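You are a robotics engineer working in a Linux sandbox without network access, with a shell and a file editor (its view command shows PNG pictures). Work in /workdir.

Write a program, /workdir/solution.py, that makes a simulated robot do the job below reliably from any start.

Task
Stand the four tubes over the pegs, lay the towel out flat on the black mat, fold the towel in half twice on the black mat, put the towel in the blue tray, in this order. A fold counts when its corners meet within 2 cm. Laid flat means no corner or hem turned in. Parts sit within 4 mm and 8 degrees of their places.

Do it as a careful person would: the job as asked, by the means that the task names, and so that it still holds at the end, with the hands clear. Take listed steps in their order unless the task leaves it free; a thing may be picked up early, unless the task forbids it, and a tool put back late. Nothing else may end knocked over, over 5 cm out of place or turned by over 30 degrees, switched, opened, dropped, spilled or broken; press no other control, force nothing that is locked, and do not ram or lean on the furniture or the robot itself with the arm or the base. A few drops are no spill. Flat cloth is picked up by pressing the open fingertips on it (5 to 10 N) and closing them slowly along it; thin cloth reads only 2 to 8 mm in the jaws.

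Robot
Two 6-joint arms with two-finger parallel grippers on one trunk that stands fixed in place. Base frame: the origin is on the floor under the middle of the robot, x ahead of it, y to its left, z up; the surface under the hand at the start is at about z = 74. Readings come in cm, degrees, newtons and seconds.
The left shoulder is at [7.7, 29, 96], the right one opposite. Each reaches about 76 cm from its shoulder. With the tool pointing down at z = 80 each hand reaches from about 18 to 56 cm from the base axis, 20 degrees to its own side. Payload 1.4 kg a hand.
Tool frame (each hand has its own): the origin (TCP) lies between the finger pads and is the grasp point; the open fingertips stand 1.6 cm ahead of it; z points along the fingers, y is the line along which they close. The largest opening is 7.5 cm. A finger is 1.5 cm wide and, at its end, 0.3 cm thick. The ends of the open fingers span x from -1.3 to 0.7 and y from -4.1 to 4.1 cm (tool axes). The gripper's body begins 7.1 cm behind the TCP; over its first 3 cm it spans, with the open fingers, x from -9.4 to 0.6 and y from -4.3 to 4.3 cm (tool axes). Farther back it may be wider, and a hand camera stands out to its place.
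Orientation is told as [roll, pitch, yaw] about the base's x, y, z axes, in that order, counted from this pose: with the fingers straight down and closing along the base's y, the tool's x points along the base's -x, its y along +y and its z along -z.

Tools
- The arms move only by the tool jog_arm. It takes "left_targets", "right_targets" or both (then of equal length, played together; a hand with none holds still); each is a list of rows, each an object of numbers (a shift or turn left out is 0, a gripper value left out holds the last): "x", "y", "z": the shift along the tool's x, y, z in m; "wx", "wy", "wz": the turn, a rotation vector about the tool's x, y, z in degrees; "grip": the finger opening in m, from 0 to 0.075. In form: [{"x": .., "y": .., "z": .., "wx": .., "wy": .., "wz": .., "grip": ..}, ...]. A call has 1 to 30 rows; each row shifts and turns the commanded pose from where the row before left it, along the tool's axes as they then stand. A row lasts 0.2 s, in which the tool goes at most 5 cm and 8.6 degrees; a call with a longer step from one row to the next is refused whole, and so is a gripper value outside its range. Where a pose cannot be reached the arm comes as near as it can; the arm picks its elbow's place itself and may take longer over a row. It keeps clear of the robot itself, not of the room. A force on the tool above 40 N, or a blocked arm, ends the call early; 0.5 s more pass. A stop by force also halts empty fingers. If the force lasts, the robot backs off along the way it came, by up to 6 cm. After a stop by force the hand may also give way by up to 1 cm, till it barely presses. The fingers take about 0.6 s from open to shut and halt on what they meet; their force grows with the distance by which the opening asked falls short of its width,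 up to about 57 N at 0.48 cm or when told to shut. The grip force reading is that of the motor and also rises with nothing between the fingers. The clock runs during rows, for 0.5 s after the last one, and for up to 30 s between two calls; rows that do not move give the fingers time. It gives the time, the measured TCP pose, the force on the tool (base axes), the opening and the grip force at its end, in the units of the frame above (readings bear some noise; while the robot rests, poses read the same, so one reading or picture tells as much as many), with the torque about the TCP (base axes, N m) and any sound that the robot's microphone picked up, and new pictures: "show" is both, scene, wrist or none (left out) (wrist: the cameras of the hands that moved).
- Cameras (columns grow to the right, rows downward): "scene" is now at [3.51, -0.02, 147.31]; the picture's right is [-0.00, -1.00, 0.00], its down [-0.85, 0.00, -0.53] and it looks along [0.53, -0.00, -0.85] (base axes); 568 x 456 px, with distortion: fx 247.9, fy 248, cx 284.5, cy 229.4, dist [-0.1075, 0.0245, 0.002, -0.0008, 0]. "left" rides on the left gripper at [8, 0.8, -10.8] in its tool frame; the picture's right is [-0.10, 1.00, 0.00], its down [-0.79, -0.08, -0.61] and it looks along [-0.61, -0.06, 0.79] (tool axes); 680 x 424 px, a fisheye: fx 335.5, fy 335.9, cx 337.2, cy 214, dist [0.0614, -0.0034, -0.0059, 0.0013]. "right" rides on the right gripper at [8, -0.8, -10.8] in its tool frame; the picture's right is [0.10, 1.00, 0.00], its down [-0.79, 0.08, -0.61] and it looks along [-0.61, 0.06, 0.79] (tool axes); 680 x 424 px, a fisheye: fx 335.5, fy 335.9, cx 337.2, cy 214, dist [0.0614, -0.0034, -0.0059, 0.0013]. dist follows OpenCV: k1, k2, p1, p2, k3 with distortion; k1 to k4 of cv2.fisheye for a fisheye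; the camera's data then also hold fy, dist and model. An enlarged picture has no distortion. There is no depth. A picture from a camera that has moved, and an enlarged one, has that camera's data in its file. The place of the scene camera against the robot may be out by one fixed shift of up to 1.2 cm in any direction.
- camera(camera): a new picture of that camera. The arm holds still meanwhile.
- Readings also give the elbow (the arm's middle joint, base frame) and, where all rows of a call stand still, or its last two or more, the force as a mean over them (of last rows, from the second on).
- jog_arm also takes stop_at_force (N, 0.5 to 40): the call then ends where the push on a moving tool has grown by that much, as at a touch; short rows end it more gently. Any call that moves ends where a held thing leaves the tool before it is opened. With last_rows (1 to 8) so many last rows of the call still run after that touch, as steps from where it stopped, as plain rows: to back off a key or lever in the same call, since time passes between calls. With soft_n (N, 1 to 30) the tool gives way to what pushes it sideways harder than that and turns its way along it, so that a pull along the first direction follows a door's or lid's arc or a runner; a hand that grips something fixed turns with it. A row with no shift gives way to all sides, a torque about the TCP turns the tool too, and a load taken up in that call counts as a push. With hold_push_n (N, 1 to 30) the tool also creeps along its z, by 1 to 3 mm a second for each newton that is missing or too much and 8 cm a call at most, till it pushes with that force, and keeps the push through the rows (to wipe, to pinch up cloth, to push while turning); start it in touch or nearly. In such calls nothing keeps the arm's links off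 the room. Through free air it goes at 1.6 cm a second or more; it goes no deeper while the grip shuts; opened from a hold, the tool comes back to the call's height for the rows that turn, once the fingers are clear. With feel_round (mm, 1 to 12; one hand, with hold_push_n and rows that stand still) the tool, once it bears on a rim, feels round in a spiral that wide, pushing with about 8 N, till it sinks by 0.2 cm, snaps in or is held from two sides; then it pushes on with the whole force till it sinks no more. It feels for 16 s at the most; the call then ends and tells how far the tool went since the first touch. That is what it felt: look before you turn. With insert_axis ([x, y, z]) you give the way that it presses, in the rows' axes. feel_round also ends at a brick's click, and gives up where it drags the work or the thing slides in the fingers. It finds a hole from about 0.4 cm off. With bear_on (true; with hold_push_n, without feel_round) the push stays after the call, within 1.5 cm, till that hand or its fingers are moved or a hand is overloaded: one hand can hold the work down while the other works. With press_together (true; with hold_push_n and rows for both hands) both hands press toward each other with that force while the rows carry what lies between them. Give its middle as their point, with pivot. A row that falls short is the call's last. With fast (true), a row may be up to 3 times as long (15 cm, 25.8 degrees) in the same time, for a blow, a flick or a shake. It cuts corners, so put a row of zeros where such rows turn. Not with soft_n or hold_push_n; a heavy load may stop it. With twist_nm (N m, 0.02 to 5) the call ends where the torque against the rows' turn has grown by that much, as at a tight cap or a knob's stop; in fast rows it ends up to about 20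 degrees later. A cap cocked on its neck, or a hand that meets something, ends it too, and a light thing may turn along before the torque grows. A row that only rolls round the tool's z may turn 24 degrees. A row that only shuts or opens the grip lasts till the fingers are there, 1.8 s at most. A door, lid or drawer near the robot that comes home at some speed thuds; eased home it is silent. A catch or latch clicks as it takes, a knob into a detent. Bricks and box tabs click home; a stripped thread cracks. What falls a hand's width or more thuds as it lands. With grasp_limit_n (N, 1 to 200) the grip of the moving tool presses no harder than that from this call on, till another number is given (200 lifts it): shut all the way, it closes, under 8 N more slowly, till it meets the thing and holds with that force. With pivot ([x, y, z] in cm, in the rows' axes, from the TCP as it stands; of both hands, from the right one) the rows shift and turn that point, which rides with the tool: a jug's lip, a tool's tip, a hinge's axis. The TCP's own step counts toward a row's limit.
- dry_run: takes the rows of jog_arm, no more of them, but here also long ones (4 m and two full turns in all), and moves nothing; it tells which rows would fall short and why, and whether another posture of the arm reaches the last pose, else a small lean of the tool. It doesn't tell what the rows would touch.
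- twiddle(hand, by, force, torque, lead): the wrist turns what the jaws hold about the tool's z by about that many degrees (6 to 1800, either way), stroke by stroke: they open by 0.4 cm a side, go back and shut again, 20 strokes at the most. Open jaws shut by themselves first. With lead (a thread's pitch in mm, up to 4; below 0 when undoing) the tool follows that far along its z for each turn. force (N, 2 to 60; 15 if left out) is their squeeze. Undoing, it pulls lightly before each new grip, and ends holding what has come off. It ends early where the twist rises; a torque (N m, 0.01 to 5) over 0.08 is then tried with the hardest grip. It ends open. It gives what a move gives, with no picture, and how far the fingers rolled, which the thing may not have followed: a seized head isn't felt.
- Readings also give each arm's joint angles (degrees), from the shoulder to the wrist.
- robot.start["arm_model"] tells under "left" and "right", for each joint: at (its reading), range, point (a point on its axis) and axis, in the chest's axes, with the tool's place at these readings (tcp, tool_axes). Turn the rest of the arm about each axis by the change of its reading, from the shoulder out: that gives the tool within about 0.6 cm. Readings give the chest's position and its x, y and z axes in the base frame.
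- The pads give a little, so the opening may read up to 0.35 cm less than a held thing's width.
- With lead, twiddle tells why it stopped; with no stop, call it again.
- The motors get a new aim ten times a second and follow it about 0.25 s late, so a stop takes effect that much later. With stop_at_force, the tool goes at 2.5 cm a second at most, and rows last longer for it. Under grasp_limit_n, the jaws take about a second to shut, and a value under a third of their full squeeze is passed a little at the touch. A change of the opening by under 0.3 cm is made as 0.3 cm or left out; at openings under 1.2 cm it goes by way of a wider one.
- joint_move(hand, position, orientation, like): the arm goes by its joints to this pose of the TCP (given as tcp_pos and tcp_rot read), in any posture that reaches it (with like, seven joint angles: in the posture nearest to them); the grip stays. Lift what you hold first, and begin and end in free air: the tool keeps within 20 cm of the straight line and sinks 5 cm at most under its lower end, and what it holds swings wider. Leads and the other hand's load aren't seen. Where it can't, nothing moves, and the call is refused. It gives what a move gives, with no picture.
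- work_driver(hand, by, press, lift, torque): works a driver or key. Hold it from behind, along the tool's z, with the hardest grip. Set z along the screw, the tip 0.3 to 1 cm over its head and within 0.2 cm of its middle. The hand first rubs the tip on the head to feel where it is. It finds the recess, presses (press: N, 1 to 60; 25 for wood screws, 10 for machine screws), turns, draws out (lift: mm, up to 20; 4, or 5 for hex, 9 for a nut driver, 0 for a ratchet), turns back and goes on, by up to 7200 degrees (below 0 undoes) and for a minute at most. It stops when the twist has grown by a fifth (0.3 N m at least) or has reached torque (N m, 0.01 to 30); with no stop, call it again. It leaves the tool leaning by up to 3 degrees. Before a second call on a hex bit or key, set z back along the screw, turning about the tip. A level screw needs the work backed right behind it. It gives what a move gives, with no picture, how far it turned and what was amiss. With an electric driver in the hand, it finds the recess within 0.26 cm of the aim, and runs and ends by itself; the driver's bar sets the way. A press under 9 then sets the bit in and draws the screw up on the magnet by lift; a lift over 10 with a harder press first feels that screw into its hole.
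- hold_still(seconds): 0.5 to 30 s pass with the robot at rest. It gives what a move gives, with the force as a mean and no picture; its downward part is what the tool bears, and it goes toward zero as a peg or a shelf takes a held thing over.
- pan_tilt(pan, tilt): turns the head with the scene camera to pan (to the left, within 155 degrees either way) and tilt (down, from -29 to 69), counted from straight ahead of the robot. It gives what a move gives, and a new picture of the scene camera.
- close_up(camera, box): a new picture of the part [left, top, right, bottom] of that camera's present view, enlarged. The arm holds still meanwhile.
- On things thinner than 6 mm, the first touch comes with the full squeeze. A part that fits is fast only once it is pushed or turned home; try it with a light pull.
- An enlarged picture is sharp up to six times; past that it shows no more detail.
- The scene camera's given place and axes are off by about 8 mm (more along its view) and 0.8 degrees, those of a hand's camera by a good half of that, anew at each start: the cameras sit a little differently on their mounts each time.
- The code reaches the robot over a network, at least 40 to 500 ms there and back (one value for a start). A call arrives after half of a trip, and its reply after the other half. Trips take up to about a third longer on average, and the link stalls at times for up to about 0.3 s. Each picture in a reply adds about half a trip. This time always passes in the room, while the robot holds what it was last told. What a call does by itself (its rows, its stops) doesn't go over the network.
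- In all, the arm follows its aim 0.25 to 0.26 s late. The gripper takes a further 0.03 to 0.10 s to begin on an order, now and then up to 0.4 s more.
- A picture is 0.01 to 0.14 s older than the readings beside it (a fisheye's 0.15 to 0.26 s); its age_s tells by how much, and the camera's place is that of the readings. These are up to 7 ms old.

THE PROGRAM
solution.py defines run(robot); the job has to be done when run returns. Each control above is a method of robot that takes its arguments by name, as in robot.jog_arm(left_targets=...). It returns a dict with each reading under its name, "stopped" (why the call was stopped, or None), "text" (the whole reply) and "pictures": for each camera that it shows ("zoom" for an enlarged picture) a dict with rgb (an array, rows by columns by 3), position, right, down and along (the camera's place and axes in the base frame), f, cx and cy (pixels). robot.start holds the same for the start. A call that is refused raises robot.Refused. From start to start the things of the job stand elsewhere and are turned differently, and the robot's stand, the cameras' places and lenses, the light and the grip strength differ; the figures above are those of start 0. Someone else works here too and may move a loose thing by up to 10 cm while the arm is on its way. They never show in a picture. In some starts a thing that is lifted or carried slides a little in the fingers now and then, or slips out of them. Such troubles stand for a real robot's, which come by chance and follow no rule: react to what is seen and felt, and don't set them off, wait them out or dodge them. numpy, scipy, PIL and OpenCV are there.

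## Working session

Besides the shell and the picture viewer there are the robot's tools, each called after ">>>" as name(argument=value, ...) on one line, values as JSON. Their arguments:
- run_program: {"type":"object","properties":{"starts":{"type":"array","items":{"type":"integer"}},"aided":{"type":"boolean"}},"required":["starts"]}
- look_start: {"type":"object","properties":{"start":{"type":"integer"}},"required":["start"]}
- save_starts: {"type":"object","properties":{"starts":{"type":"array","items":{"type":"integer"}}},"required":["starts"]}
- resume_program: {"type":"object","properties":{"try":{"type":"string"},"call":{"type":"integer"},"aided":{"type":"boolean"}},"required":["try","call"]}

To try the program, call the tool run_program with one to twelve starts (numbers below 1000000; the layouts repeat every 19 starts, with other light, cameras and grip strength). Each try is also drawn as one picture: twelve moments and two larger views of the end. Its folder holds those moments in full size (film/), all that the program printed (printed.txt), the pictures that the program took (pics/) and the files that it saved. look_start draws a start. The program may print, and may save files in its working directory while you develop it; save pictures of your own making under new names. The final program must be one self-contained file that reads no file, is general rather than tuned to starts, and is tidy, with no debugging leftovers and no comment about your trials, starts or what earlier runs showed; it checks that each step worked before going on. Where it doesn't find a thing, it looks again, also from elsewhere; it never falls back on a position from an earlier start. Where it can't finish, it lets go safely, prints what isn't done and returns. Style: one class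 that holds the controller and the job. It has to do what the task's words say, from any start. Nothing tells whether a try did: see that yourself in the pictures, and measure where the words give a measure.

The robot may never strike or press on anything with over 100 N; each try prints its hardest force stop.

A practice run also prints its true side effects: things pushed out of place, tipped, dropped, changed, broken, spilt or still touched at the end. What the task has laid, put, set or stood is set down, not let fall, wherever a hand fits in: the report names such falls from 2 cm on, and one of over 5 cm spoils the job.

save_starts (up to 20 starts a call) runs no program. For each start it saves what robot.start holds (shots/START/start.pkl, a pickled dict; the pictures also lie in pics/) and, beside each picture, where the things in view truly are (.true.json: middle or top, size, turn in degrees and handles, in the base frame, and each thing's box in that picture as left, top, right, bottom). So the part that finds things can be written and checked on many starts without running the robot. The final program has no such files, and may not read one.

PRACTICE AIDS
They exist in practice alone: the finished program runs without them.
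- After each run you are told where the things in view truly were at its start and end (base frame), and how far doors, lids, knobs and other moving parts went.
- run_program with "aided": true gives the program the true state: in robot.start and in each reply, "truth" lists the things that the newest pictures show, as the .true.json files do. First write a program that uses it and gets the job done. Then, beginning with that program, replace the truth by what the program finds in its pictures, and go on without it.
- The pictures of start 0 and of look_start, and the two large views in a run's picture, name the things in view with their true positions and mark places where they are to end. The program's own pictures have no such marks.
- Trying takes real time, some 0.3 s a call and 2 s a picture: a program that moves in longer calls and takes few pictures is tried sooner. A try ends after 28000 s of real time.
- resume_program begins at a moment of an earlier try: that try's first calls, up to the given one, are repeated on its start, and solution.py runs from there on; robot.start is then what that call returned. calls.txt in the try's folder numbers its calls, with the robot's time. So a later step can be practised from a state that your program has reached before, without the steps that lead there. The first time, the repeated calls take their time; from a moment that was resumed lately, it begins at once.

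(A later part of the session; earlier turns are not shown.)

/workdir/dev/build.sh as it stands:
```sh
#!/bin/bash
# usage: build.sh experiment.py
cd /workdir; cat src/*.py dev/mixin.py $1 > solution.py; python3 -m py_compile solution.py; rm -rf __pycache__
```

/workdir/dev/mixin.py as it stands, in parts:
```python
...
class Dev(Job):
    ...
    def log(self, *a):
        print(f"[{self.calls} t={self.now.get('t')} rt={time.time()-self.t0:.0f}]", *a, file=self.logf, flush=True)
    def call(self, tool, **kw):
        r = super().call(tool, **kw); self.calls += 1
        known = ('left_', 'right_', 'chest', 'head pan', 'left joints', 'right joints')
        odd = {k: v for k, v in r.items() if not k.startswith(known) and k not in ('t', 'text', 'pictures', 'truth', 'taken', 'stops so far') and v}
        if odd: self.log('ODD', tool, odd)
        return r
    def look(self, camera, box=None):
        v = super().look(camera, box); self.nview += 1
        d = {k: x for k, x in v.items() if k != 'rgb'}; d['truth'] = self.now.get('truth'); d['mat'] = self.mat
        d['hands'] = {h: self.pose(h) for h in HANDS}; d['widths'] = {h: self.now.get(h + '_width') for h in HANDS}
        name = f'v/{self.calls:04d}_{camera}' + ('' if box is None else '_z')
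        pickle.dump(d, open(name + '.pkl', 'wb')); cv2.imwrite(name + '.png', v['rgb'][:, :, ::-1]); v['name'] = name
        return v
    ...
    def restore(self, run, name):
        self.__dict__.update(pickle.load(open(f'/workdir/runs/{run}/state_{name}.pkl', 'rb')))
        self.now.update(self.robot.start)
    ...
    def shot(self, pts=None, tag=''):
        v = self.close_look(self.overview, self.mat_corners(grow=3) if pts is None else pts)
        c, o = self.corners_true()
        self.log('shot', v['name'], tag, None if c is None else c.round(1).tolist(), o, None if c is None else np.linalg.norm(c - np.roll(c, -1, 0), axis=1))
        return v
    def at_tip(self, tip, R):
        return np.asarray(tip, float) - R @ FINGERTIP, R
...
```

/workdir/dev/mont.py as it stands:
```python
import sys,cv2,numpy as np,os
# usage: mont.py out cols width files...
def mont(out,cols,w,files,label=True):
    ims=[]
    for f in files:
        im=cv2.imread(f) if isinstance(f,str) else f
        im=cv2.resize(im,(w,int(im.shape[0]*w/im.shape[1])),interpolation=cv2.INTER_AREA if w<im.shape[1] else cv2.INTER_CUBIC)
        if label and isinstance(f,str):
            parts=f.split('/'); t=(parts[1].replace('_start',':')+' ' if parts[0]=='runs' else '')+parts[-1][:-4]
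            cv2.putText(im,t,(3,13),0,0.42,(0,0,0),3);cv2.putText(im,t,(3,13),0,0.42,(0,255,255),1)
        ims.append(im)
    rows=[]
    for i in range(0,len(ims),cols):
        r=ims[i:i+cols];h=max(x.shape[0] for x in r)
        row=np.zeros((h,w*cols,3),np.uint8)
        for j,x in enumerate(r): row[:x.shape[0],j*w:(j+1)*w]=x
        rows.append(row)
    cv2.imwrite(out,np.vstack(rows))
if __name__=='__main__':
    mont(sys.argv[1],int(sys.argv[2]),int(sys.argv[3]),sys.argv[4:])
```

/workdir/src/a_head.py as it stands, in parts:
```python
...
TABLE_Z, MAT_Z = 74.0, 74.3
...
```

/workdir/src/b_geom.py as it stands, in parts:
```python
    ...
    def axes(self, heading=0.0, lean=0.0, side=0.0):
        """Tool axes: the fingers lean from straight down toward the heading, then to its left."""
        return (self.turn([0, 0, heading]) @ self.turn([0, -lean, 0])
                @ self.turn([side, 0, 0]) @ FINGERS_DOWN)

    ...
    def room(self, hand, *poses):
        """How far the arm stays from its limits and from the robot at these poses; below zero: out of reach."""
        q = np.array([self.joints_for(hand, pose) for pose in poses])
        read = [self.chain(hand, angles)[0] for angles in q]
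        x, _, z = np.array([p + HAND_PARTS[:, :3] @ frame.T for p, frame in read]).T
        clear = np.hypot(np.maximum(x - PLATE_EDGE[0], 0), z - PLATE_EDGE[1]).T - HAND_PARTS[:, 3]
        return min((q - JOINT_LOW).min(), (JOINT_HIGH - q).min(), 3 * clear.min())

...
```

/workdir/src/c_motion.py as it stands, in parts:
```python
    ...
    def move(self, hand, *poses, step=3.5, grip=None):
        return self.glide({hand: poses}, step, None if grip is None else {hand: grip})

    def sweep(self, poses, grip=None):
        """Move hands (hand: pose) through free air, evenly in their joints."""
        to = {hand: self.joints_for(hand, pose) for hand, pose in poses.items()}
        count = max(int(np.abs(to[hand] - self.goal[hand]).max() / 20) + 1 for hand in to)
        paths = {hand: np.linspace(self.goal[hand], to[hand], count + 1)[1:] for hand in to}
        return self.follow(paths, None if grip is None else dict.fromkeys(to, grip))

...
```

>>> run_program(starts=[20,21,22,23,24,25,26,27,28,29,30,31], aided=true)

```text
start 20: the program ran to its end; ended at 135 s after 88 calls; force stops 0; side effects: gc cloth is still touched; picture: runs/018_start20/film.png
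truly, at the start (base frame, cm): peg drainer middle [68.2, -32.3, 76.5], turned -11.0 degrees; rinsed tube middle [46.2, -39.5, 77.3], turned 118.0 degrees; rinsed tube middle [52.4, -36.0, 77.3], turned 145.0 degrees; rinsed tube middle [30.0, -38.7, 77.3], turned -11.0 degrees; rinsed tube middle [38.3, -31.7, 77.3], turned 26.0 degrees; towel middle [61.9, 27.5, 75.9], its own corners [[57.2, 32.6, 77.2], [57.3, 18.4, 74.5], [70.6, 19.3, 74.5], [68.7, 36.3, 74.8]], 31% lying open; black mat top [43.0, -6.5, 74.3], turned -90.0 degrees; tray top [34.4, 28.4, 74.4], turned -92.0 degrees; blue tray middle [34.4, 28.4, 75.1], turned -92.0 degrees
truly, at the end (base frame, cm): peg drainer middle [68.2, -32.3, 76.5], turned -11.0 degrees; rinsed tube middle [46.2, -39.5, 77.3], turned 118.0 degrees; rinsed tube middle [52.4, -36.0, 77.3], turned 145.0 degrees; rinsed tube middle [30.0, -38.7, 77.3], turned -11.0 degrees; rinsed tube middle [38.3, -31.7, 77.3], turned 26.0 degrees; towel middle [44.5, -6.5, 76.2], its own corners [[42.2, -24.5, 76.6], [39.4, -6.3, 74.6], [50.2, 5.0, 74.7], [46.0, -9.7, 74.4]], 36% lying open; black mat top [43.0, -6.5, 74.3], turned -90.0 degrees; tray top [34.4, 28.4, 74.4], turned -92.0 degrees; blue tray middle [34.4, 28.4, 75.1], turned -92.0 degrees

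start 21: the program ran to its end; ended at 155 s after 86 calls; force stops 0; side effects: none; picture: runs/018_start21/film.png
truly, at the start (base frame, cm): peg drainer middle [73.7, -27.7, 76.5], turned 117.0 degrees; rinsed tube middle [43.6, -26.2, 77.3], turned -38.0 degrees; rinsed tube middle [42.5, -32.7, 77.3], turned 111.0 degrees; rinsed tube middle [42.1, -38.9, 77.3], turned 159.0 degrees; rinsed tube middle [30.5, -29.0, 77.3], turned 176.0 degrees; towel middle [66.2, 34.8, 75.9], its own corners [[62.0, 40.4, 77.2], [60.7, 26.2, 74.5], [74.0, 25.8, 74.5], [73.8, 42.9, 74.8]], 30% lying open; black mat top [48.0, -1.5, 74.3], turned -90.0 degrees; tray top [38.2, 33.1, 74.4], turned -96.0 degrees; blue tray middle [38.2, 33.1, 75.1], turned -96.0 degrees
truly, at the end (base frame, cm): peg drainer middle [73.7, -27.7, 76.5], turned 117.0 degrees; rinsed tube middle [43.6, -26.2, 77.3], turned -38.0 degrees; rinsed tube middle [42.5, -32.7, 77.3], turned 111.0 degrees; rinsed tube middle [42.1, -38.9, 77.3], turned 159.0 degrees; rinsed tube middle [30.5, -29.0, 77.3], turned 176.0 degrees; towel middle [43.4, 7.9, 75.9], its own corners [[43.2, -1.4, 74.4], [38.4, 4.7, 74.4], [47.9, -0.4, 74.5], [48.1, -1.7, 74.4]], 20% lying open; black mat top [48.0, -1.5, 74.3], turned -90.0 degrees; tray top [38.2, 33.1, 74.4], turned -96.0 degrees; blue tray middle [38.2, 33.1, 75.1], turned -96.0 degrees

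start 22: the program ran to its end; ended at 158 s after 91 calls; force stops 0; side effects: gc cloth is still touched; picture: runs/018_start22/film.png
truly, at the start (base frame, cm): peg drainer middle [62.3, -29.4, 76.5], turned 109.0 degrees; rinsed tube middle [26.5, -30.2, 77.3], turned -111.0 degrees; rinsed tube middle [50.4, -34.0, 77.3], turned -137.0 degrees; rinsed tube middle [28.7, -37.2, 77.3], turned -163.0 degrees; rinsed tube middle [37.0, -30.3, 77.3], turned -27.0 degrees; towel middle [59.8, 31.7, 75.9], its own corners [[55.1, 36.9, 77.2], [55.0, 22.7, 74.5], [68.4, 23.4, 74.5], [66.7, 40.4, 74.8]], 31% lying open; black mat top [43.0, -1.5, 74.3], turned -90.0 degrees; tray top [35.1, 34.4, 74.4], turned -94.0 degrees; blue tray middle [35.1, 34.4, 75.1], turned -94.0 degrees; low tub middle [60.2, 31.6, 76.0], turned -86.0 degrees
truly, at the end (base frame, cm): peg drainer middle [62.3, -29.4, 76.5], turned 109.0 degrees; rinsed tube middle [26.5, -30.2, 77.3], turned -111.0 degrees; rinsed tube middle [50.4, -34.0, 77.3], turned -137.0 degrees; rinsed tube middle [28.7, -37.2, 77.3], turned -163.0 degrees; rinsed tube middle [37.0, -30.3, 77.3], turned -27.0 degrees; towel middle [47.4, -5.4, 75.9], its own corners [[43.5, -18.1, 75.3], [47.8, 4.7, 74.4], [41.7, 0.4, 74.4], [42.5, -20.4, 74.7]], 35% lying open; black mat top [43.0, -1.5, 74.3], turned -90.0 degrees; tray top [35.1, 34.4, 74.4], turned -94.0 degrees; blue tray middle [35.1, 34.4, 75.1], turned -94.0 degrees

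start 23: the program ran to its end; ended at 166 s after 90 calls; force stops 0; side effects: gc cloth is still touched; picture: runs/018_start23/film.png
truly, at the start (base frame, cm): peg drainer middle [63.6, -32.5, 76.5], turned -160.0 degrees; rinsed tube middle [37.7, -28.7, 77.3], turned -114.0 degrees; rinsed tube middle [40.4, -36.9, 77.3], turned -152.0 degrees; rinsed tube middle [31.5, -26.7, 77.3], turned 82.0 degrees; rinsed tube middle [44.2, -30.6, 77.3], turned -131.0 degrees; towel middle [67.6, 33.4, 75.9], its own corners [[61.5, 36.8, 77.2], [66.0, 23.3, 74.5], [78.4, 28.3, 74.5], [71.3, 43.8, 74.8]], 31% lying open; black mat top [48.0, -1.5, 74.3], turned -90.0 degrees; tray top [38.7, 33.2, 74.4], turned -87.0 degrees; blue tray middle [38.7, 33.2, 75.1], turned -87.0 degrees
truly, at the end (base frame, cm): peg drainer middle [63.6, -32.5, 76.5], turned -160.0 degrees; rinsed tube middle [37.7, -28.7, 77.3], turned -114.0 degrees; rinsed tube middle [40.4, -36.9, 77.3], turned -152.0 degrees; rinsed tube middle [31.5, -26.7, 77.3], turned 82.0 degrees; rinsed tube middle [44.2, -30.6, 77.3], turned -131.0 degrees; towel middle [46.0, -8.3, 75.9], its own corners [[47.3, -3.1, 75.0], [42.7, -0.3, 74.4], [39.7, -21.8, 75.8], [44.1, -17.7, 78.4]], 29% lying open; black mat top [48.0, -1.5, 74.3], turned -90.0 degrees; tray top [38.7, 33.2, 74.4], turned -87.0 degrees; blue tray middle [38.7, 33.2, 75.1], turned -87.0 degrees

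start 24: the program ran to its end; ended at 146 s after 89 calls; force stops 0; side effects: gc cloth is still touched; picture: runs/018_start24/film.png
truly, at the start (base frame, cm): peg drainer middle [61.4, -31.0, 76.5], turned 39.0 degrees; rinsed tube middle [26.8, -35.4, 77.3], turned -153.0 degrees; rinsed tube middle [48.8, -40.6, 77.3], turned -3.0 degrees; rinsed tube middle [33.9, -38.5, 77.3], turned -41.0 degrees; rinsed tube middle [30.0, -28.8, 77.3], turned 94.0 degrees; towel middle [50.3, 35.4, 75.9], its own corners [[46.2, 41.1, 77.2], [44.5, 27.0, 74.5], [57.9, 26.2, 74.5], [58.1, 43.3, 74.8]], 31% lying open; black mat top [38.0, -1.5, 74.3], turned -90.0 degrees; tray top [30.3, 32.6, 74.4], turned -93.0 degrees; blue tray middle [30.3, 32.6, 75.1], turned -93.0 degrees; low tub middle [50.7, 35.3, 76.0], turned -92.0 degrees
truly, at the end (base frame, cm): peg drainer middle [61.4, -31.0, 76.5], turned 39.0 degrees; rinsed tube middle [26.8, -35.4, 77.3], turned -153.0 degrees; rinsed tube middle [48.8, -40.6, 77.3], turned -3.0 degrees; rinsed tube middle [33.9, -38.5, 77.3], turned -41.0 degrees; rinsed tube middle [30.0, -28.8, 77.3], turned 94.0 degrees; towel middle [40.4, -5.0, 76.0], its own corners [[41.0, 2.1, 74.4], [39.8, -14.5, 74.4], [52.0, 0.3, 74.4], [38.6, 11.2, 74.4]], 39% lying open; black mat top [38.0, -1.5, 74.3], turned -90.0 degrees; tray top [30.3, 32.6, 74.4], turned -93.0 degrees; blue tray middle [30.3, 32.6, 75.1], turned -93.0 degrees; low tub middle [50.7, 35.3, 76.0], turned -92.0 degrees

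start 25: the program ran to its end; ended at 131 s after 91 calls; force stops 0; side effects: gc cloth is still touched; picture: runs/018_start25/film.png
truly, at the start (base frame, cm): peg drainer middle [62.3, -33.4, 76.5], turned 22.0 degrees; rinsed tube middle [40.8, -29.6, 77.3], turned 3.0 degrees; rinsed tube middle [49.6, -30.5, 77.3], turned 83.0 degrees; rinsed tube middle [30.8, -29.5, 77.3], turned -57.0 degrees; rinsed tube middle [38.0, -39.5, 77.3], turned 110.0 degrees; towel middle [61.9, 34.8, 75.9], its own corners [[56.7, 39.5, 77.2], [58.1, 25.3, 74.5], [71.3, 27.4, 74.5], [67.9, 44.1, 74.8]], 31% lying open; black mat top [48.0, -1.5, 74.3], turned -90.0 degrees; tray top [40.2, 32.9, 74.4], turned -90.0 degrees; blue tray middle [40.2, 32.9, 75.1], turned -90.0 degrees
truly, at the end (base frame, cm): peg drainer middle [62.3, -33.4, 76.5], turned 22.0 degrees; rinsed tube middle [40.8, -29.6, 77.3], turned 3.0 degrees; rinsed tube middle [49.6, -30.5, 77.3], turned 83.0 degrees; rinsed tube middle [30.8, -29.5, 77.3], turned -57.0 degrees; rinsed tube middle [38.0, -39.5, 77.3], turned 110.0 degrees; towel middle [47.4, -7.5, 76.3], its own corners [[48.2, -5.7, 74.7], [45.2, -0.1, 74.4], [41.9, -15.9, 74.4], [45.4, -15.6, 74.4]], 25% lying open; black mat top [48.0, -1.5, 74.3], turned -90.0 degrees; tray top [40.2, 32.9, 74.4], turned -90.0 degrees; blue tray middle [40.2, 32.9, 75.1], turned -90.0 degrees

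start 26: the program ran to its end; ended at 148 s after 90 calls; force stops 0; side effects: gc cloth is still touched; picture: runs/018_start26/film.png
truly, at the start (base frame, cm): peg drainer middle [55.0, -24.6, 76.5], turned -86.0 degrees; rinsed tube middle [61.5, -34.4, 77.3], turned -159.0 degrees; rinsed tube middle [44.9, -22.8, 77.3], turned 165.0 degrees; rinsed tube middle [37.8, -25.8, 77.3], turned -52.0 degrees; rinsed tube middle [35.7, -33.3, 77.3], turned -124.0 degrees; towel middle [55.4, 40.7, 75.9], its own corners [[50.9, 46.1, 77.2], [50.3, 31.8, 74.5], [63.6, 32.1, 74.5], [62.6, 49.1, 74.8]], 30% lying open; black mat top [43.0, 3.5, 74.3], turned -90.0 degrees; tray top [33.5, 39.2, 74.4], turned -93.0 degrees; blue tray middle [33.5, 39.2, 75.1], turned -93.0 degrees; low tub middle [55.8, 40.6, 76.0], turned -88.0 degrees
truly, at the end (base frame, cm): peg drainer middle [55.0, -24.6, 76.5], turned -86.0 degrees; rinsed tube middle [61.5, -34.4, 77.3], turned -159.0 degrees; rinsed tube middle [44.9, -22.8, 77.3], turned 165.0 degrees; rinsed tube middle [37.8, -25.8, 77.3], turned -52.0 degrees; rinsed tube middle [35.7, -33.3, 77.3], turned -124.0 degrees; towel middle [46.6, -0.3, 76.2], its own corners [[41.8, -1.3, 74.4], [44.1, 1.9, 74.4], [43.4, -13.7, 76.3], [40.7, -5.9, 74.4]], 26% lying open; black mat top [43.0, 3.5, 74.3], turned -90.0 degrees; tray top [33.5, 39.2, 74.4], turned -93.0 degrees; blue tray middle [33.5, 39.2, 75.1], turned -93.0 degrees

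start 27: the program ran to its end; ended at 165 s after 90 calls; force stops 0; side effects: gc cloth is still touched; picture: runs/018_start27/film.png
truly, at the start (base frame, cm): peg drainer middle [56.8, -33.1, 76.5], turned -3.0 degrees; rinsed tube middle [21.6, -37.2, 77.3], turned 68.0 degrees; rinsed tube middle [35.2, -32.7, 77.3], turned -135.0 degrees; rinsed tube middle [22.6, -29.1, 77.3], turned -106.0 degrees; rinsed tube middle [28.1, -28.7, 77.3], turned -147.0 degrees; towel middle [57.5, 33.2, 75.9], its own corners [[52.4, 38.0, 77.2], [53.5, 23.8, 74.5], [66.7, 25.6, 74.5], [63.7, 42.4, 74.8]], 30% lying open; black mat top [38.0, -1.5, 74.3], turned -90.0 degrees; tray top [28.6, 34.4, 74.4], turned -86.0 degrees; blue tray middle [28.6, 34.4, 75.1], turned -86.0 degrees
truly, at the end (base frame, cm): peg drainer middle [56.8, -33.1, 76.5], turned -3.0 degrees; rinsed tube middle [21.6, -37.2, 77.3], turned 68.0 degrees; rinsed tube middle [35.2, -32.7, 77.3], turned -135.0 degrees; rinsed tube middle [22.6, -29.1, 77.3], turned -106.0 degrees; rinsed tube middle [28.1, -28.7, 77.3], turned -147.0 degrees; towel middle [41.7, -2.5, 76.0], its own corners [[38.2, 10.6, 74.4], [40.8, -4.5, 74.4], [34.1, -17.3, 78.3], [47.2, 3.2, 74.4]], 33% lying open; black mat top [38.0, -1.5, 74.3], turned -90.0 degrees; tray top [28.6, 34.4, 74.4], turned -86.0 degrees; blue tray middle [28.6, 34.4, 75.1], turned -86.0 degrees

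start 28: the program ran to its end; ended at 122 s after 90 calls; force stops 0; side effects: none; picture: runs/018_start28/film.png
truly, at the start (base frame, cm): peg drainer middle [50.0, -26.0, 76.5], turned -90.0 degrees; rinsed tube middle [41.2, -34.0, 77.3], turned 91.0 degrees; rinsed tube middle [51.0, -35.9, 77.3], turned 35.0 degrees; rinsed tube middle [28.5, -21.5, 77.3], turned -97.0 degrees; rinsed tube middle [35.5, -31.8, 77.3], turned -23.0 degrees; towel middle [60.1, 36.0, 75.9], its own corners [[56.2, 41.8, 77.2], [54.0, 27.8, 74.5], [67.3, 26.5, 74.5], [68.1, 43.6, 74.8]], 30% lying open; black mat top [43.0, 3.5, 74.3], turned -90.0 degrees; tray top [34.5, 38.0, 74.4], turned -90.0 degrees; blue tray middle [34.5, 38.0, 75.1], turned -90.0 degrees; low tub middle [60.4, 35.8, 76.0], turned -94.0 degrees
truly, at the end (base frame, cm): peg drainer middle [50.0, -26.0, 76.5], turned -90.0 degrees; rinsed tube middle [41.2, -34.0, 77.3], turned 91.0 degrees; rinsed tube middle [51.0, -35.9, 77.3], turned 35.0 degrees; rinsed tube middle [28.5, -21.5, 77.3], turned -97.0 degrees; rinsed tube middle [35.5, -31.8, 77.3], turned -23.0 degrees; towel middle [44.9, 9.9, 75.9], its own corners [[50.8, 8.8, 74.4], [42.8, 0.7, 75.3], [42.9, 0.5, 76.2], [44.1, 6.5, 77.9]], 25% lying open; black mat top [43.0, 3.5, 74.3], turned -90.0 degrees; tray top [34.5, 38.0, 74.4], turned -90.0 degrees; blue tray middle [34.5, 38.0, 75.1], turned -90.0 degrees

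start 29: the program ran to its end; ended at 134 s after 88 calls; force stops 0; side effects: gc cloth is still touched; picture: runs/018_start29/film.png
truly, at the start (base frame, cm): peg drainer middle [51.8, -27.0, 76.5], turned 104.0 degrees; rinsed tube middle [29.6, -23.4, 77.3], turned 44.0 degrees; rinsed tube middle [39.1, -29.9, 77.3], turned -2.0 degrees; rinsed tube middle [29.9, -29.2, 77.3], turned 65.0 degrees; rinsed tube middle [34.6, -35.4, 77.3], turned 134.0 degrees; towel middle [57.0, 38.1, 75.9], its own corners [[53.6, 44.2, 77.2], [50.3, 30.3, 74.5], [63.5, 28.1, 74.5], [65.6, 45.0, 74.8]], 30% lying open; black mat top [43.0, 3.5, 74.3], turned -90.0 degrees; tray top [32.0, 38.0, 74.4], turned -90.0 degrees; blue tray middle [32.0, 38.0, 75.1], turned -90.0 degrees; low tub middle [57.4, 37.9, 76.0], turned -98.0 degrees
truly, at the end (base frame, cm): peg drainer middle [51.8, -27.0, 76.5], turned 104.0 degrees; rinsed tube middle [29.6, -23.4, 77.3], turned 44.0 degrees; rinsed tube middle [39.1, -29.9, 77.3], turned -2.0 degrees; rinsed tube middle [29.9, -29.2, 77.3], turned 65.0 degrees; rinsed tube middle [34.6, -35.4, 77.3], turned 134.0 degrees; towel middle [46.0, 0.4, 76.0], its own corners [[44.5, 13.7, 75.9], [48.1, 1.7, 74.4], [41.4, -13.1, 75.2], [41.5, 9.1, 74.4]], 34% lying open; black mat top [43.0, 3.5, 74.3], turned -90.0 degrees; tray top [32.0, 38.0, 74.4], turned -90.0 degrees; blue tray middle [32.0, 38.0, 75.1], turned -90.0 degrees

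start 30: the program ran to its end; ended at 127 s after 90 calls; force stops 0; side effects: gc cloth is still touched; picture: runs/018_start30/film.png
truly, at the start (base frame, cm): peg drainer middle [44.4, -34.3, 76.5], turned -172.0 degrees; rinsed tube middle [33.6, -28.2, 77.3], turned -97.0 degrees; rinsed tube middle [27.6, -39.0, 77.3], turned -36.0 degrees; rinsed tube middle [33.7, -36.3, 77.3], turned -105.0 degrees; rinsed tube middle [26.9, -31.0, 77.3], turned -162.0 degrees; towel middle [49.2, 32.5, 75.9], its own corners [[45.1, 38.2, 77.2], [43.3, 24.1, 74.5], [56.6, 23.2, 74.5], [57.0, 40.3, 74.8]], 30% lying open; black mat top [38.0, -1.5, 74.3], turned -90.0 degrees; tray top [28.0, 34.3, 74.4], turned -87.0 degrees; blue tray middle [28.0, 34.3, 75.1], turned -87.0 degrees; low tub middle [49.6, 32.3, 76.0], turned -93.0 degrees
truly, at the end (base frame, cm): peg drainer middle [44.4, -34.3, 76.5], turned -172.0 degrees; rinsed tube middle [33.6, -28.2, 77.3], turned -97.0 degrees; rinsed tube middle [27.6, -39.0, 77.3], turned -36.0 degrees; rinsed tube middle [33.7, -36.3, 77.3], turned -105.0 degrees; rinsed tube middle [26.9, -31.0, 77.3], turned -162.0 degrees; towel middle [41.8, -10.9, 76.2], its own corners [[37.6, -12.4, 75.0], [38.6, -19.4, 77.1], [42.4, -16.8, 74.4], [40.1, -17.7, 79.1]], 20% lying open; black mat top [38.0, -1.5, 74.3], turned -90.0 degrees; tray top [28.0, 34.3, 74.4], turned -87.0 degrees; blue tray middle [28.0, 34.3, 75.1], turned -87.0 degrees; low tub middle [49.6, 32.3, 76.0], turned -93.0 degrees

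start 31: the program ran to its end; ended at 145 s after 88 calls; force stops 0; side effects: gc cloth is still touched; picture: runs/018_start31/film.png
truly, at the start (base frame, cm): peg drainer middle [65.3, -37.4, 76.5], turned -105.0 degrees; rinsed tube middle [54.5, -36.4, 77.3], turned 60.0 degrees; rinsed tube middle [27.7, -33.0, 77.3], turned -28.0 degrees; rinsed tube middle [30.6, -39.2, 77.3], turned 121.0 degrees; rinsed tube middle [48.9, -31.4, 77.3], turned -161.0 degrees; towel middle [62.8, 27.0, 75.9], its own corners [[58.6, 32.5, 77.2], [57.3, 18.3, 74.5], [70.7, 18.0, 74.5], [70.4, 35.1, 74.8]], 31% lying open; black mat top [43.0, -6.5, 74.3], turned -90.0 degrees; tray top [32.9, 27.4, 74.4], turned -91.0 degrees; blue tray middle [32.9, 27.4, 75.1], turned -91.0 degrees
truly, at the end (base frame, cm): peg drainer middle [65.3, -37.4, 76.5], turned -105.0 degrees; rinsed tube middle [54.5, -36.4, 77.3], turned 60.0 degrees; rinsed tube middle [27.7, -33.0, 77.3], turned -28.0 degrees; rinsed tube middle [30.6, -39.2, 77.3], turned 121.0 degrees; rinsed tube middle [48.9, -31.4, 77.3], turned -161.0 degrees; towel middle [46.0, -9.9, 75.7], its own corners [[48.0, -2.3, 74.4], [41.5, -0.4, 74.4], [40.2, -14.1, 75.5], [46.7, -15.4, 74.4]], 45% lying open; black mat top [43.0, -6.5, 74.3], turned -90.0 degrees; tray top [32.9, 27.4, 74.4], turned -91.0 degrees; blue tray middle [32.9, 27.4, 75.1], turned -91.0 degrees
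```

```bash
cd /workdir; for r in runs/018*; do echo $r; grep -E "DIST|shut|ODD|low" $r/log.txt | cut -c1-200 | sed 's/ p \[.*F \[/ F [/'; tail -1 $r/log.txt; done
```

```text
runs/018_start20
[65 t=87.3 rt=107] shut left F [-2.  -1.   4.3] w 0.3 g 55.1
[70 t=95.3 rt=137] DIST first [19.3 12.6 10.3 16.7]
[82 t=122.9 rt=192] shut right F [-2.2  0.6 11.1] w 0.27 g 9.5
[83 t=124.5 rt=197] low 0
[86 t=129.4 rt=209] DIST second [ 2.9 26.4 34.1 15.4]
[88 t=134.5 rt=220] SAVED kite
runs/018_start21
[61 t=100.3 rt=131] shut left F [-0.7  0.2  3.7] w 0.5 g 0.8
[66 t=109.3 rt=160] DIST first [19.1 18.2 17.9 15.4]
[70 t=120.2 rt=182] ODD jog_arm {'left hand out of reach, approached as far as the arm can': "row 8 (row 8: the arm would meet the robot's body; short by 0.4 cm and 1.0 degrees)"}
[80 t=141.4 rt=226] shut right F [-1.7 -0.7 10.8] w 0.12 g 1.2
[81 t=143.3 rt=231] low 0
[84 t=148.7 rt=236] DIST second [41.9 42.5 42.2 42.3]
[86 t=154.1 rt=241] SAVED kite
runs/018_start22
[67 t=108.5 rt=115] shut left F [ 2.8 -1.3  3. ] w 0.39 g 10.4
[72 t=117.4 rt=146] DIST first [18.9 14.6 11.9 16.9]
[76 t=128.5 rt=170] ODD jog_arm {'left hand out of reach, approached as far as the arm can': "row 9 (row 9: the arm would meet the robot's body; short by 0.5 cm and 1.0 degrees)"}
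[85 t=144.5 rt=196] shut right F [ 6.8  6.3 11.5] w 0.44 g 53.9
[86 t=146.4 rt=202] low 0
[89 t=151.8 rt=217] DIST second [ 1.1 22.4 20.8  3.7]
[91 t=157.4 rt=232] SAVED kite
runs/018_start23
[65 t=107.1 rt=142] shut left F [-0.6 -0.1  2.8] w 0.23 g 51.6
[70 t=116.6 rt=174] DIST first [11.7 20.1 30.8 24.7]
[74 t=127.8 rt=197] ODD jog_arm {'left hand out of reach, approached as far as the arm can': "row 9 (row 9: the arm would meet the robot's body; short by 0.7 cm and 1.0 degrees)"}
[84 t=151.5 rt=249] shut right F [ 2.5  1.9 12.3] w 0.29 g 52.1
[85 t=153.6 rt=257] low 2
[88 t=159.3 rt=276] DIST second [18.7 19.9  7.1  2.5]
[90 t=164.8 rt=294] SAVED kite
runs/018_start24
[66 t=98.9 rt=136] shut left F [-2.1 -0.2  3.1] w 0.24 g 55.4
[71 t=108.1 rt=165] DIST first [24.  36.9 27.2  2.6]
[83 t=133.8 rt=221] shut right F [-3.7  0.  11.7] w 0.25 g 54.8
[84 t=135.5 rt=226] low 1
[87 t=140.8 rt=243] DIST second [22.6  4.9 16.9 28.1]
[89 t=145.8 rt=259] SAVED kite
runs/018_start25
[67 t=87.5 rt=126] shut left F [ 1.9 -0.9  2.4] w 0.16 g 54.9
[72 t=95.6 rt=153] DIST first [21.3 19.9 20.3 20. ]
[76 t=105.2 rt=173] ODD jog_arm {'left hand out of reach, approached as far as the arm can': "row 8 (row 8: the arm would meet the robot's body; short by 0.6 cm and 1.0 degrees)"}
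[85 t=118.9 rt=205] shut right F [-7.9 -6.6  9.8] w 0.24 g 55.4
[86 t=120.5 rt=210] low 0
[89 t=125.4 rt=226] DIST second [19.8 15.3  3.7  2.6]
[91 t=130.3 rt=241] SAVED kite
runs/018_start26
[67 t=97.7 rt=132] shut left F [-1.9 -0.4  3.2] w 0.23 g 3.4
[72 t=106.8 rt=160] DIST first [20.1 19.5 20.2 19.1]
[84 t=135.7 rt=226] shut right F [-1.6 -1.2  9.3] w 0.4 g 7.6
[85 t=137.4 rt=232] low 2
[88 t=142.6 rt=248] DIST second [15.7 21.4  2.   7.6]
[90 t=147.5 rt=262] SAVED kite
runs/018_start27
[28 t=46.8 rt=54] ODD jog_arm {'left hand out of reach, approached as far as the arm can': "row 11 (row 11: the arm would meet the robot's body; short by 0.9 cm and 4.0 degrees)"}
[68 t=116.5 rt=125] shut left F [1.3 0.2 3.6] w 0.16 g 52.7
[73 t=125.6 rt=152] DIST first [26.3  6.6 24.3 34.6]
[84 t=151.2 rt=199] shut right F [-2.7 -2.2 12. ] w 0.8 g 33.8
[85 t=153.2 rt=206] low 3
[88 t=158.7 rt=221] DIST second [33.3 11.5  7.2 30.3]
[90 t=164.3 rt=233] SAVED kite
runs/018_start28
[31 t=37.6 rt=49] ODD jog_arm {'left hand out of reach, approached as far as the arm can': "row 11 (row 11: the arm would meet the robot's body; short by 0.3 cm and 2.0 degrees)"}
[67 t=82.8 rt=100] shut left F [ 1.7 -0.2  2.5] w 0.17 g 54.0
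[72 t=90.0 rt=125] DIST first [21.7 25.4 20.6 14. ]
[83 t=110.8 rt=171] ODD jog_arm {'stopped': 'stopped in row 5 (right hand): the held thing left the tool; the commanded pose is now the measured one', 'stopped in row 5 (right hand)': 'the held thing 
[84 t=111.5 rt=173] shut right F [-0.5  0.   1.1] w 1.54 g 0.0
[85 t=113.4 rt=177] low 1
[88 t=117.7 rt=181] DIST second [42.8 41.1 40.2 38.5]
[90 t=122.2 rt=184] SAVED kite
runs/018_start29
[64 t=91.0 rt=136] shut left F [-5.2  0.5  2.8] w 0.29 g 12.7
[69 t=99.2 rt=163] DIST first [11.9 22.1 24.6 13.6]
[73 t=109.4 rt=186] ODD jog_arm {'left hand out of reach, approached as far as the arm can': "row 9 (row 9: the arm would meet the robot's body; short by 0.5 cm and 1.0 degrees)"}
[82 t=122.2 rt=212] shut right F [ 0.7  2.6 11.2] w 0.2 g 55.2
[83 t=123.9 rt=218] low 2
[86 t=128.6 rt=234] DIST second [31.6 16.2  4.8 25.7]
[88 t=133.3 rt=250] SAVED kite
runs/018_start30
[28 t=33.3 rt=44] ODD jog_arm {'left hand out of reach, approached as far as the arm can': "row 11 (row 11: the arm would meet the robot's body; short by 1.8 cm and 7.0 degrees)"}
[66 t=81.9 rt=103] shut left F [-3.2 -1.2  3.4] w 0.76 g 14.4
[71 t=89.4 rt=129] DIST first [18.8 19.8 16.8 15. ]
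[84 t=115.8 rt=187] shut right F [-1.7 -2.6 11.4] w 0.43 g 13.1
[85 t=117.4 rt=193] low 1
[88 t=122.1 rt=206] DIST second [6.2 2.7 7.9 4.3]
[90 t=126.7 rt=219] SAVED kite
runs/018_start31
[64 t=99.7 rt=117] shut left F [ 2.6 -0.7  2.8] w 0.21 g 11.7
[69 t=107.8 rt=142] DIST first [24.5  7.9 22.5 31.3]
[73 t=118.2 rt=163] ODD jog_arm {'left hand out of reach, approached as far as the arm can': "row 9 (row 9: the arm would meet the robot's body; short by 0.4 cm and 1.0 degrees)"}
[82 t=132.4 rt=187] shut right F [2.7 3.9 9.9] w 0.21 g 55.8
[83 t=134.3 rt=192] low 3
[86 t=139.5 rt=205] DIST second [22.1 23.3  5.3  8. ]
[88 t=144.7 rt=218] SAVED kite
```

```bash
cd /workdir; f=""; for s in 20 21 22 23 24 25 26 27 28 29 30 31; do f="$f $(ls runs/018_start$s/v/*scene_z.png | tail -4)"; done; python3 dev/mont.py pics/m.png 8 250 $f
```

```text
(no output)
```

View /workdir/pics/m.png

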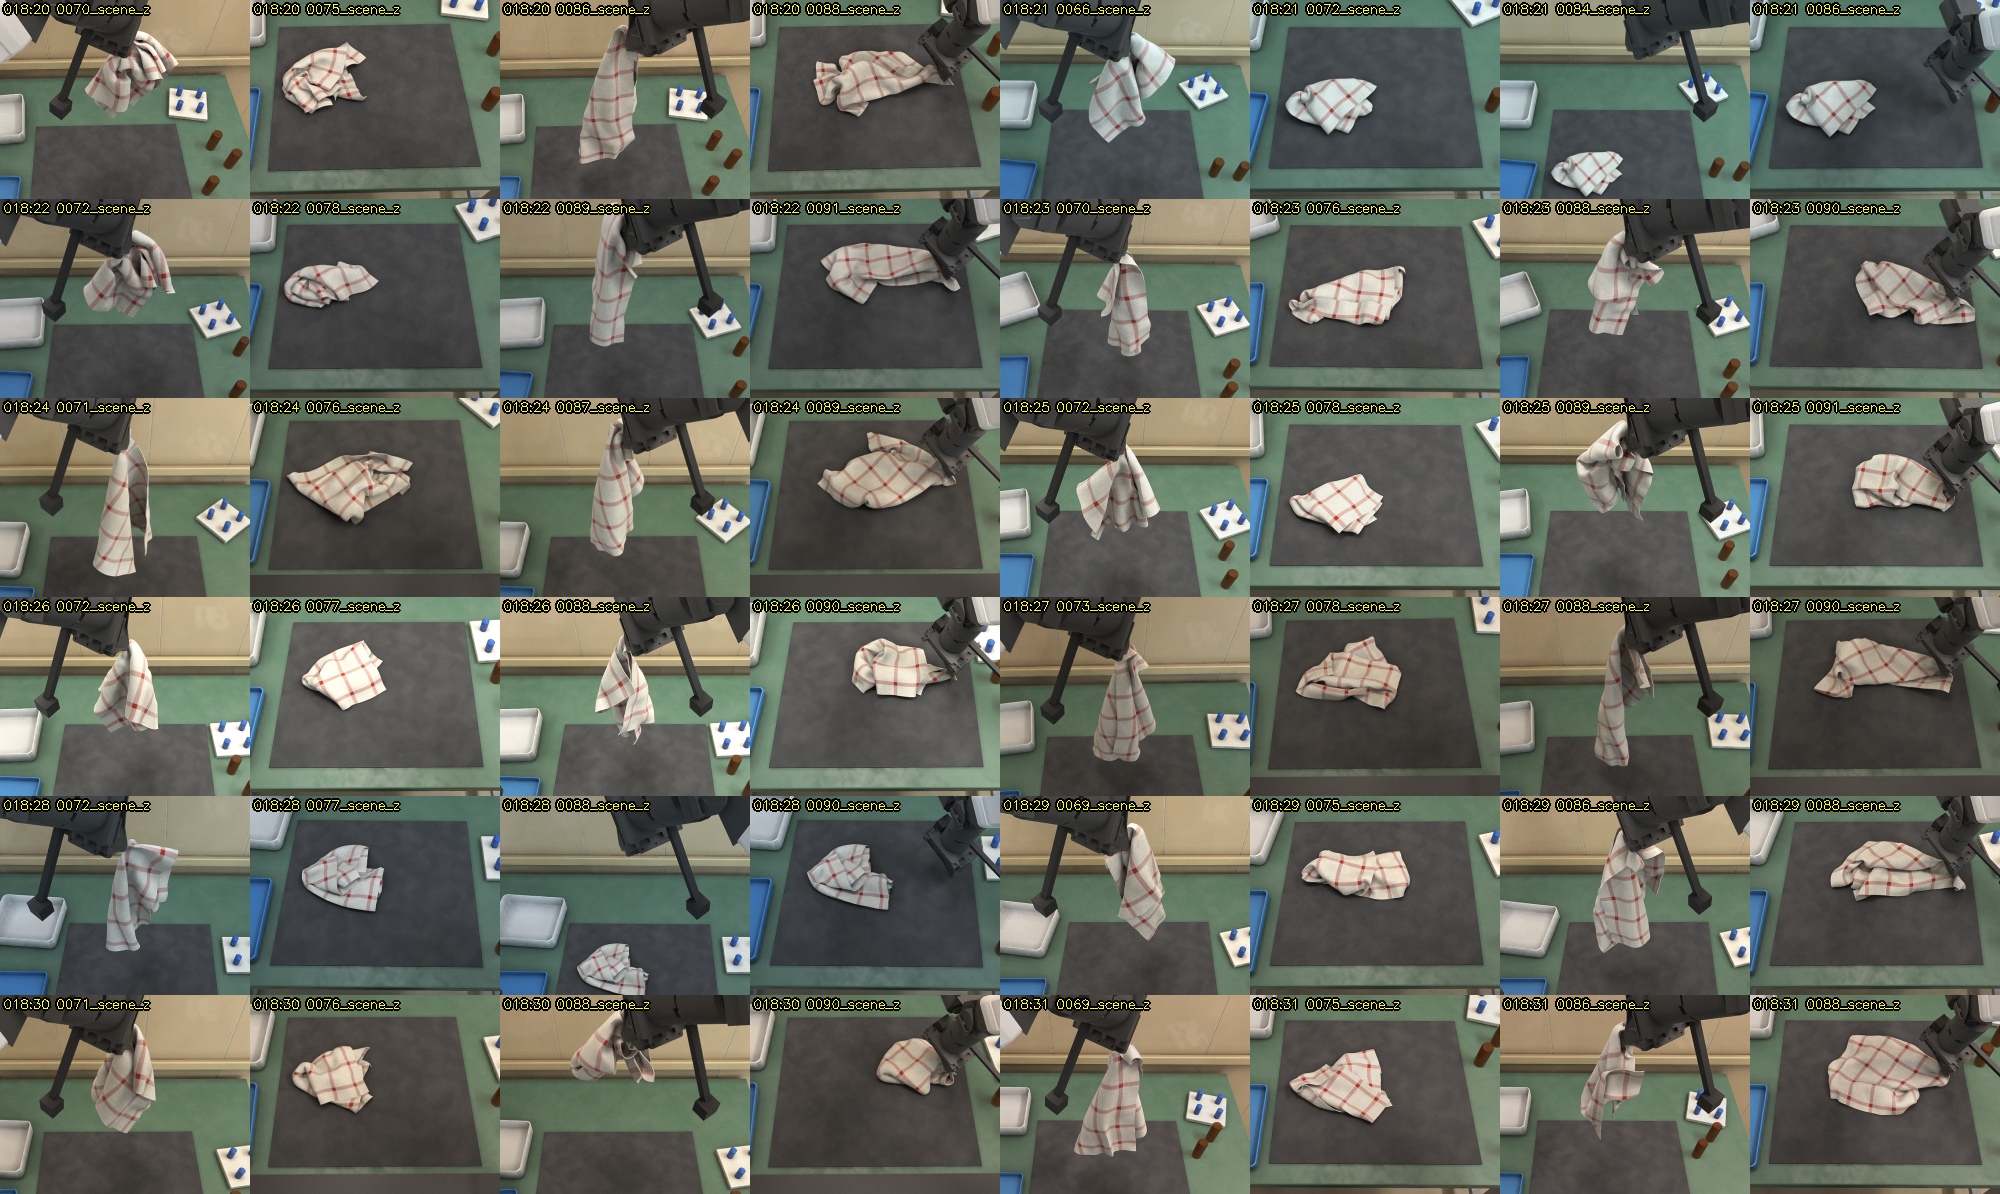

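```bash
cd /workdir; grep -E "first|hang" runs/018_start24/log.txt | cut -c1-250; cat > dev/e11.py <<'E'
def box(p,r=7): return np.array(p)+np.array([[r,r,0],[-r,-r,0],[r,-r,0],[-r,r,0]])
def run(robot):
    j=Dev(robot); j.restore('018_start24','hang1'); h='left'
    t=np.array([43,0,MAT_Z+43.])
    j.sweep({'right':(np.array([38,-22,88.]),j.axes(70,35))},grip=7.5)
    for hd,ln in ((-35,55),(-35,40),(-70,55),(0,55),(25,60)):
        P=j.at_tip(t,j.axes(hd,ln)); j.log(hd,ln,j.room(h,P))
        j.move(h,P); j.call('hold_still',seconds=1.5); j.shot(t+np.array([[6,12,4],[6,-12,4],[-6,-12,-42],[-6,12,-42]])); j.look('right')
E
dev/build.sh dev/e11.py
```

```text
[70 t=108.1 rt=164] hang left p [ 42.01  -0.01 116.86] tip [ 43.08  -0.74 115.94] err [ 0.08 -0.05 -0.36] dq [-0.12  0.24  0.31 -0.11  0.49 -0.46] F [-4.4  5.2 -5.5] w 0.24 g 55.6
[71 t=108.1 rt=165] shot v/0071_scene_z first [[44.6, 3.3, 92.7], [41.8, -1.6, 79.4], [39.6, -5.1, 89.7], [45.4, -1.4, 117.1]] 0.14 [14.43 11.1  28.24 24.86]
[71 t=108.1 rt=165] DIST first [24.  36.9 27.2  2.6]
[71 t=108.1 rt=165] SAVED hang1
[86 t=140.8 rt=242] hang right p [ 41.98  -1.28 117.05] tip [ 43.05  -0.53 116.13] err [ 0.06  0.17 -0.17] dq [ 0.13  0.45 -0.31  0.14 -0.07  0.17] F [-3.6 -6.2 -7.6] w 0.24 g 55.1
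[87 t=140.8 rt=243] SAVED hang2
```

>>> resume_program(try="018_start24", call=71, aided=true)

```text
start 24: the program ran to its end; ended at 139 s after 21 calls; force stops 0; side effects: gc cloth is still touched; picture: runs/019_start24/film.png
truly, at the start (base frame, cm): peg drainer middle [61.4, -31.0, 76.5], turned 39.0 degrees; rinsed tube middle [26.8, -35.4, 77.3], turned -153.0 degrees; rinsed tube middle [48.8, -40.6, 77.3], turned -3.0 degrees; rinsed tube middle [33.9, -38.5, 77.3], turned -41.0 degrees; rinsed tube middle [30.0, -28.8, 77.3], turned 94.0 degrees; towel middle [50.3, 35.4, 75.9], its own corners [[46.2, 41.1, 77.2], [44.5, 27.0, 74.5], [57.9, 26.2, 74.5], [58.1, 43.3, 74.8]], 31% lying open; black mat top [38.0, -1.5, 74.3], turned -90.0 degrees; tray top [30.3, 32.6, 74.4], turned -93.0 degrees; blue tray middle [30.3, 32.6, 75.1], turned -93.0 degrees; low tub middle [50.7, 35.3, 76.0], turned -92.0 degrees
truly, at the end (base frame, cm): peg drainer middle [61.4, -31.0, 76.5], turned 39.0 degrees; rinsed tube middle [26.8, -35.4, 77.3], turned -153.0 degrees; rinsed tube middle [48.8, -40.6, 77.3], turned -3.0 degrees; rinsed tube middle [33.9, -38.5, 77.3], turned -41.0 degrees; rinsed tube middle [30.0, -28.8, 77.3], turned 94.0 degrees; towel middle [44.0, -3.1, 96.0], its own corners [[42.6, 1.3, 90.3], [45.0, -4.7, 77.0], [49.0, -5.9, 87.5], [45.3, -0.9, 114.7]], 14% lying open; black mat top [38.0, -1.5, 74.3], turned -90.0 degrees; tray top [30.3, 32.6, 74.4], turned -93.0 degrees
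```

```bash
cd /workdir; cat runs/019*/log.txt | cut -c1-220; python3 dev/mont.py pics/m.png 5 400 runs/019*/v/*_z.png runs/019*/v/*right.png
```

```text
[72 t=112.4 rt=6] -35 55 36.75773507994994
[75 t=115.9 rt=13] shot v/0075_scene_z  [[44.8, 3.5, 93.9], [41.3, -1.3, 80.5], [40.3, -5.3, 90.7], [45.1, -1.0, 118.2]] 0.14 [14.65 11.   28.23 24.71]
[76 t=115.9 rt=14] -35 40 -22.98082646005415
[79 t=120.6 rt=21] shot v/0079_scene_z  [[43.9, 3.8, 92.0], [38.5, -1.7, 78.5], [41.9, -5.9, 87.8], [45.1, -1.0, 115.4]] 0.15 [15.55 10.76 28.2  23.91]
[80 t=120.6 rt=23] -70 55 25.108276329927477
[83 t=126.2 rt=31] shot v/0083_scene_z  [[46.9, 1.5, 94.5], [41.7, 0.0, 81.1], [38.2, -3.0, 91.5], [44.7, -2.1, 119.0]] 0.14 [14.48 11.38 28.27 24.87]
[84 t=126.2 rt=33] 0 55 -3.6621305182333472
[87 t=132.8 rt=44] shot v/0087_scene_z  [[43.1, 4.2, 92.2], [41.9, -2.5, 78.7], [43.6, -5.7, 88.8], [45.2, 0.5, 116.3]] 0.14 [15.13 10.73 28.21 24.48]
[88 t=132.8 rt=46] 25 60 -48.37493199865962
[91 t=138.5 rt=54] shot v/0091_scene_z  [[42.6, 1.9, 90.2], [45.1, -3.9, 77.0], [50.0, -4.2, 87.5], [45.6, 0.1, 114.7]] 0.14 [14.66 11.59 27.89 24.74]
```

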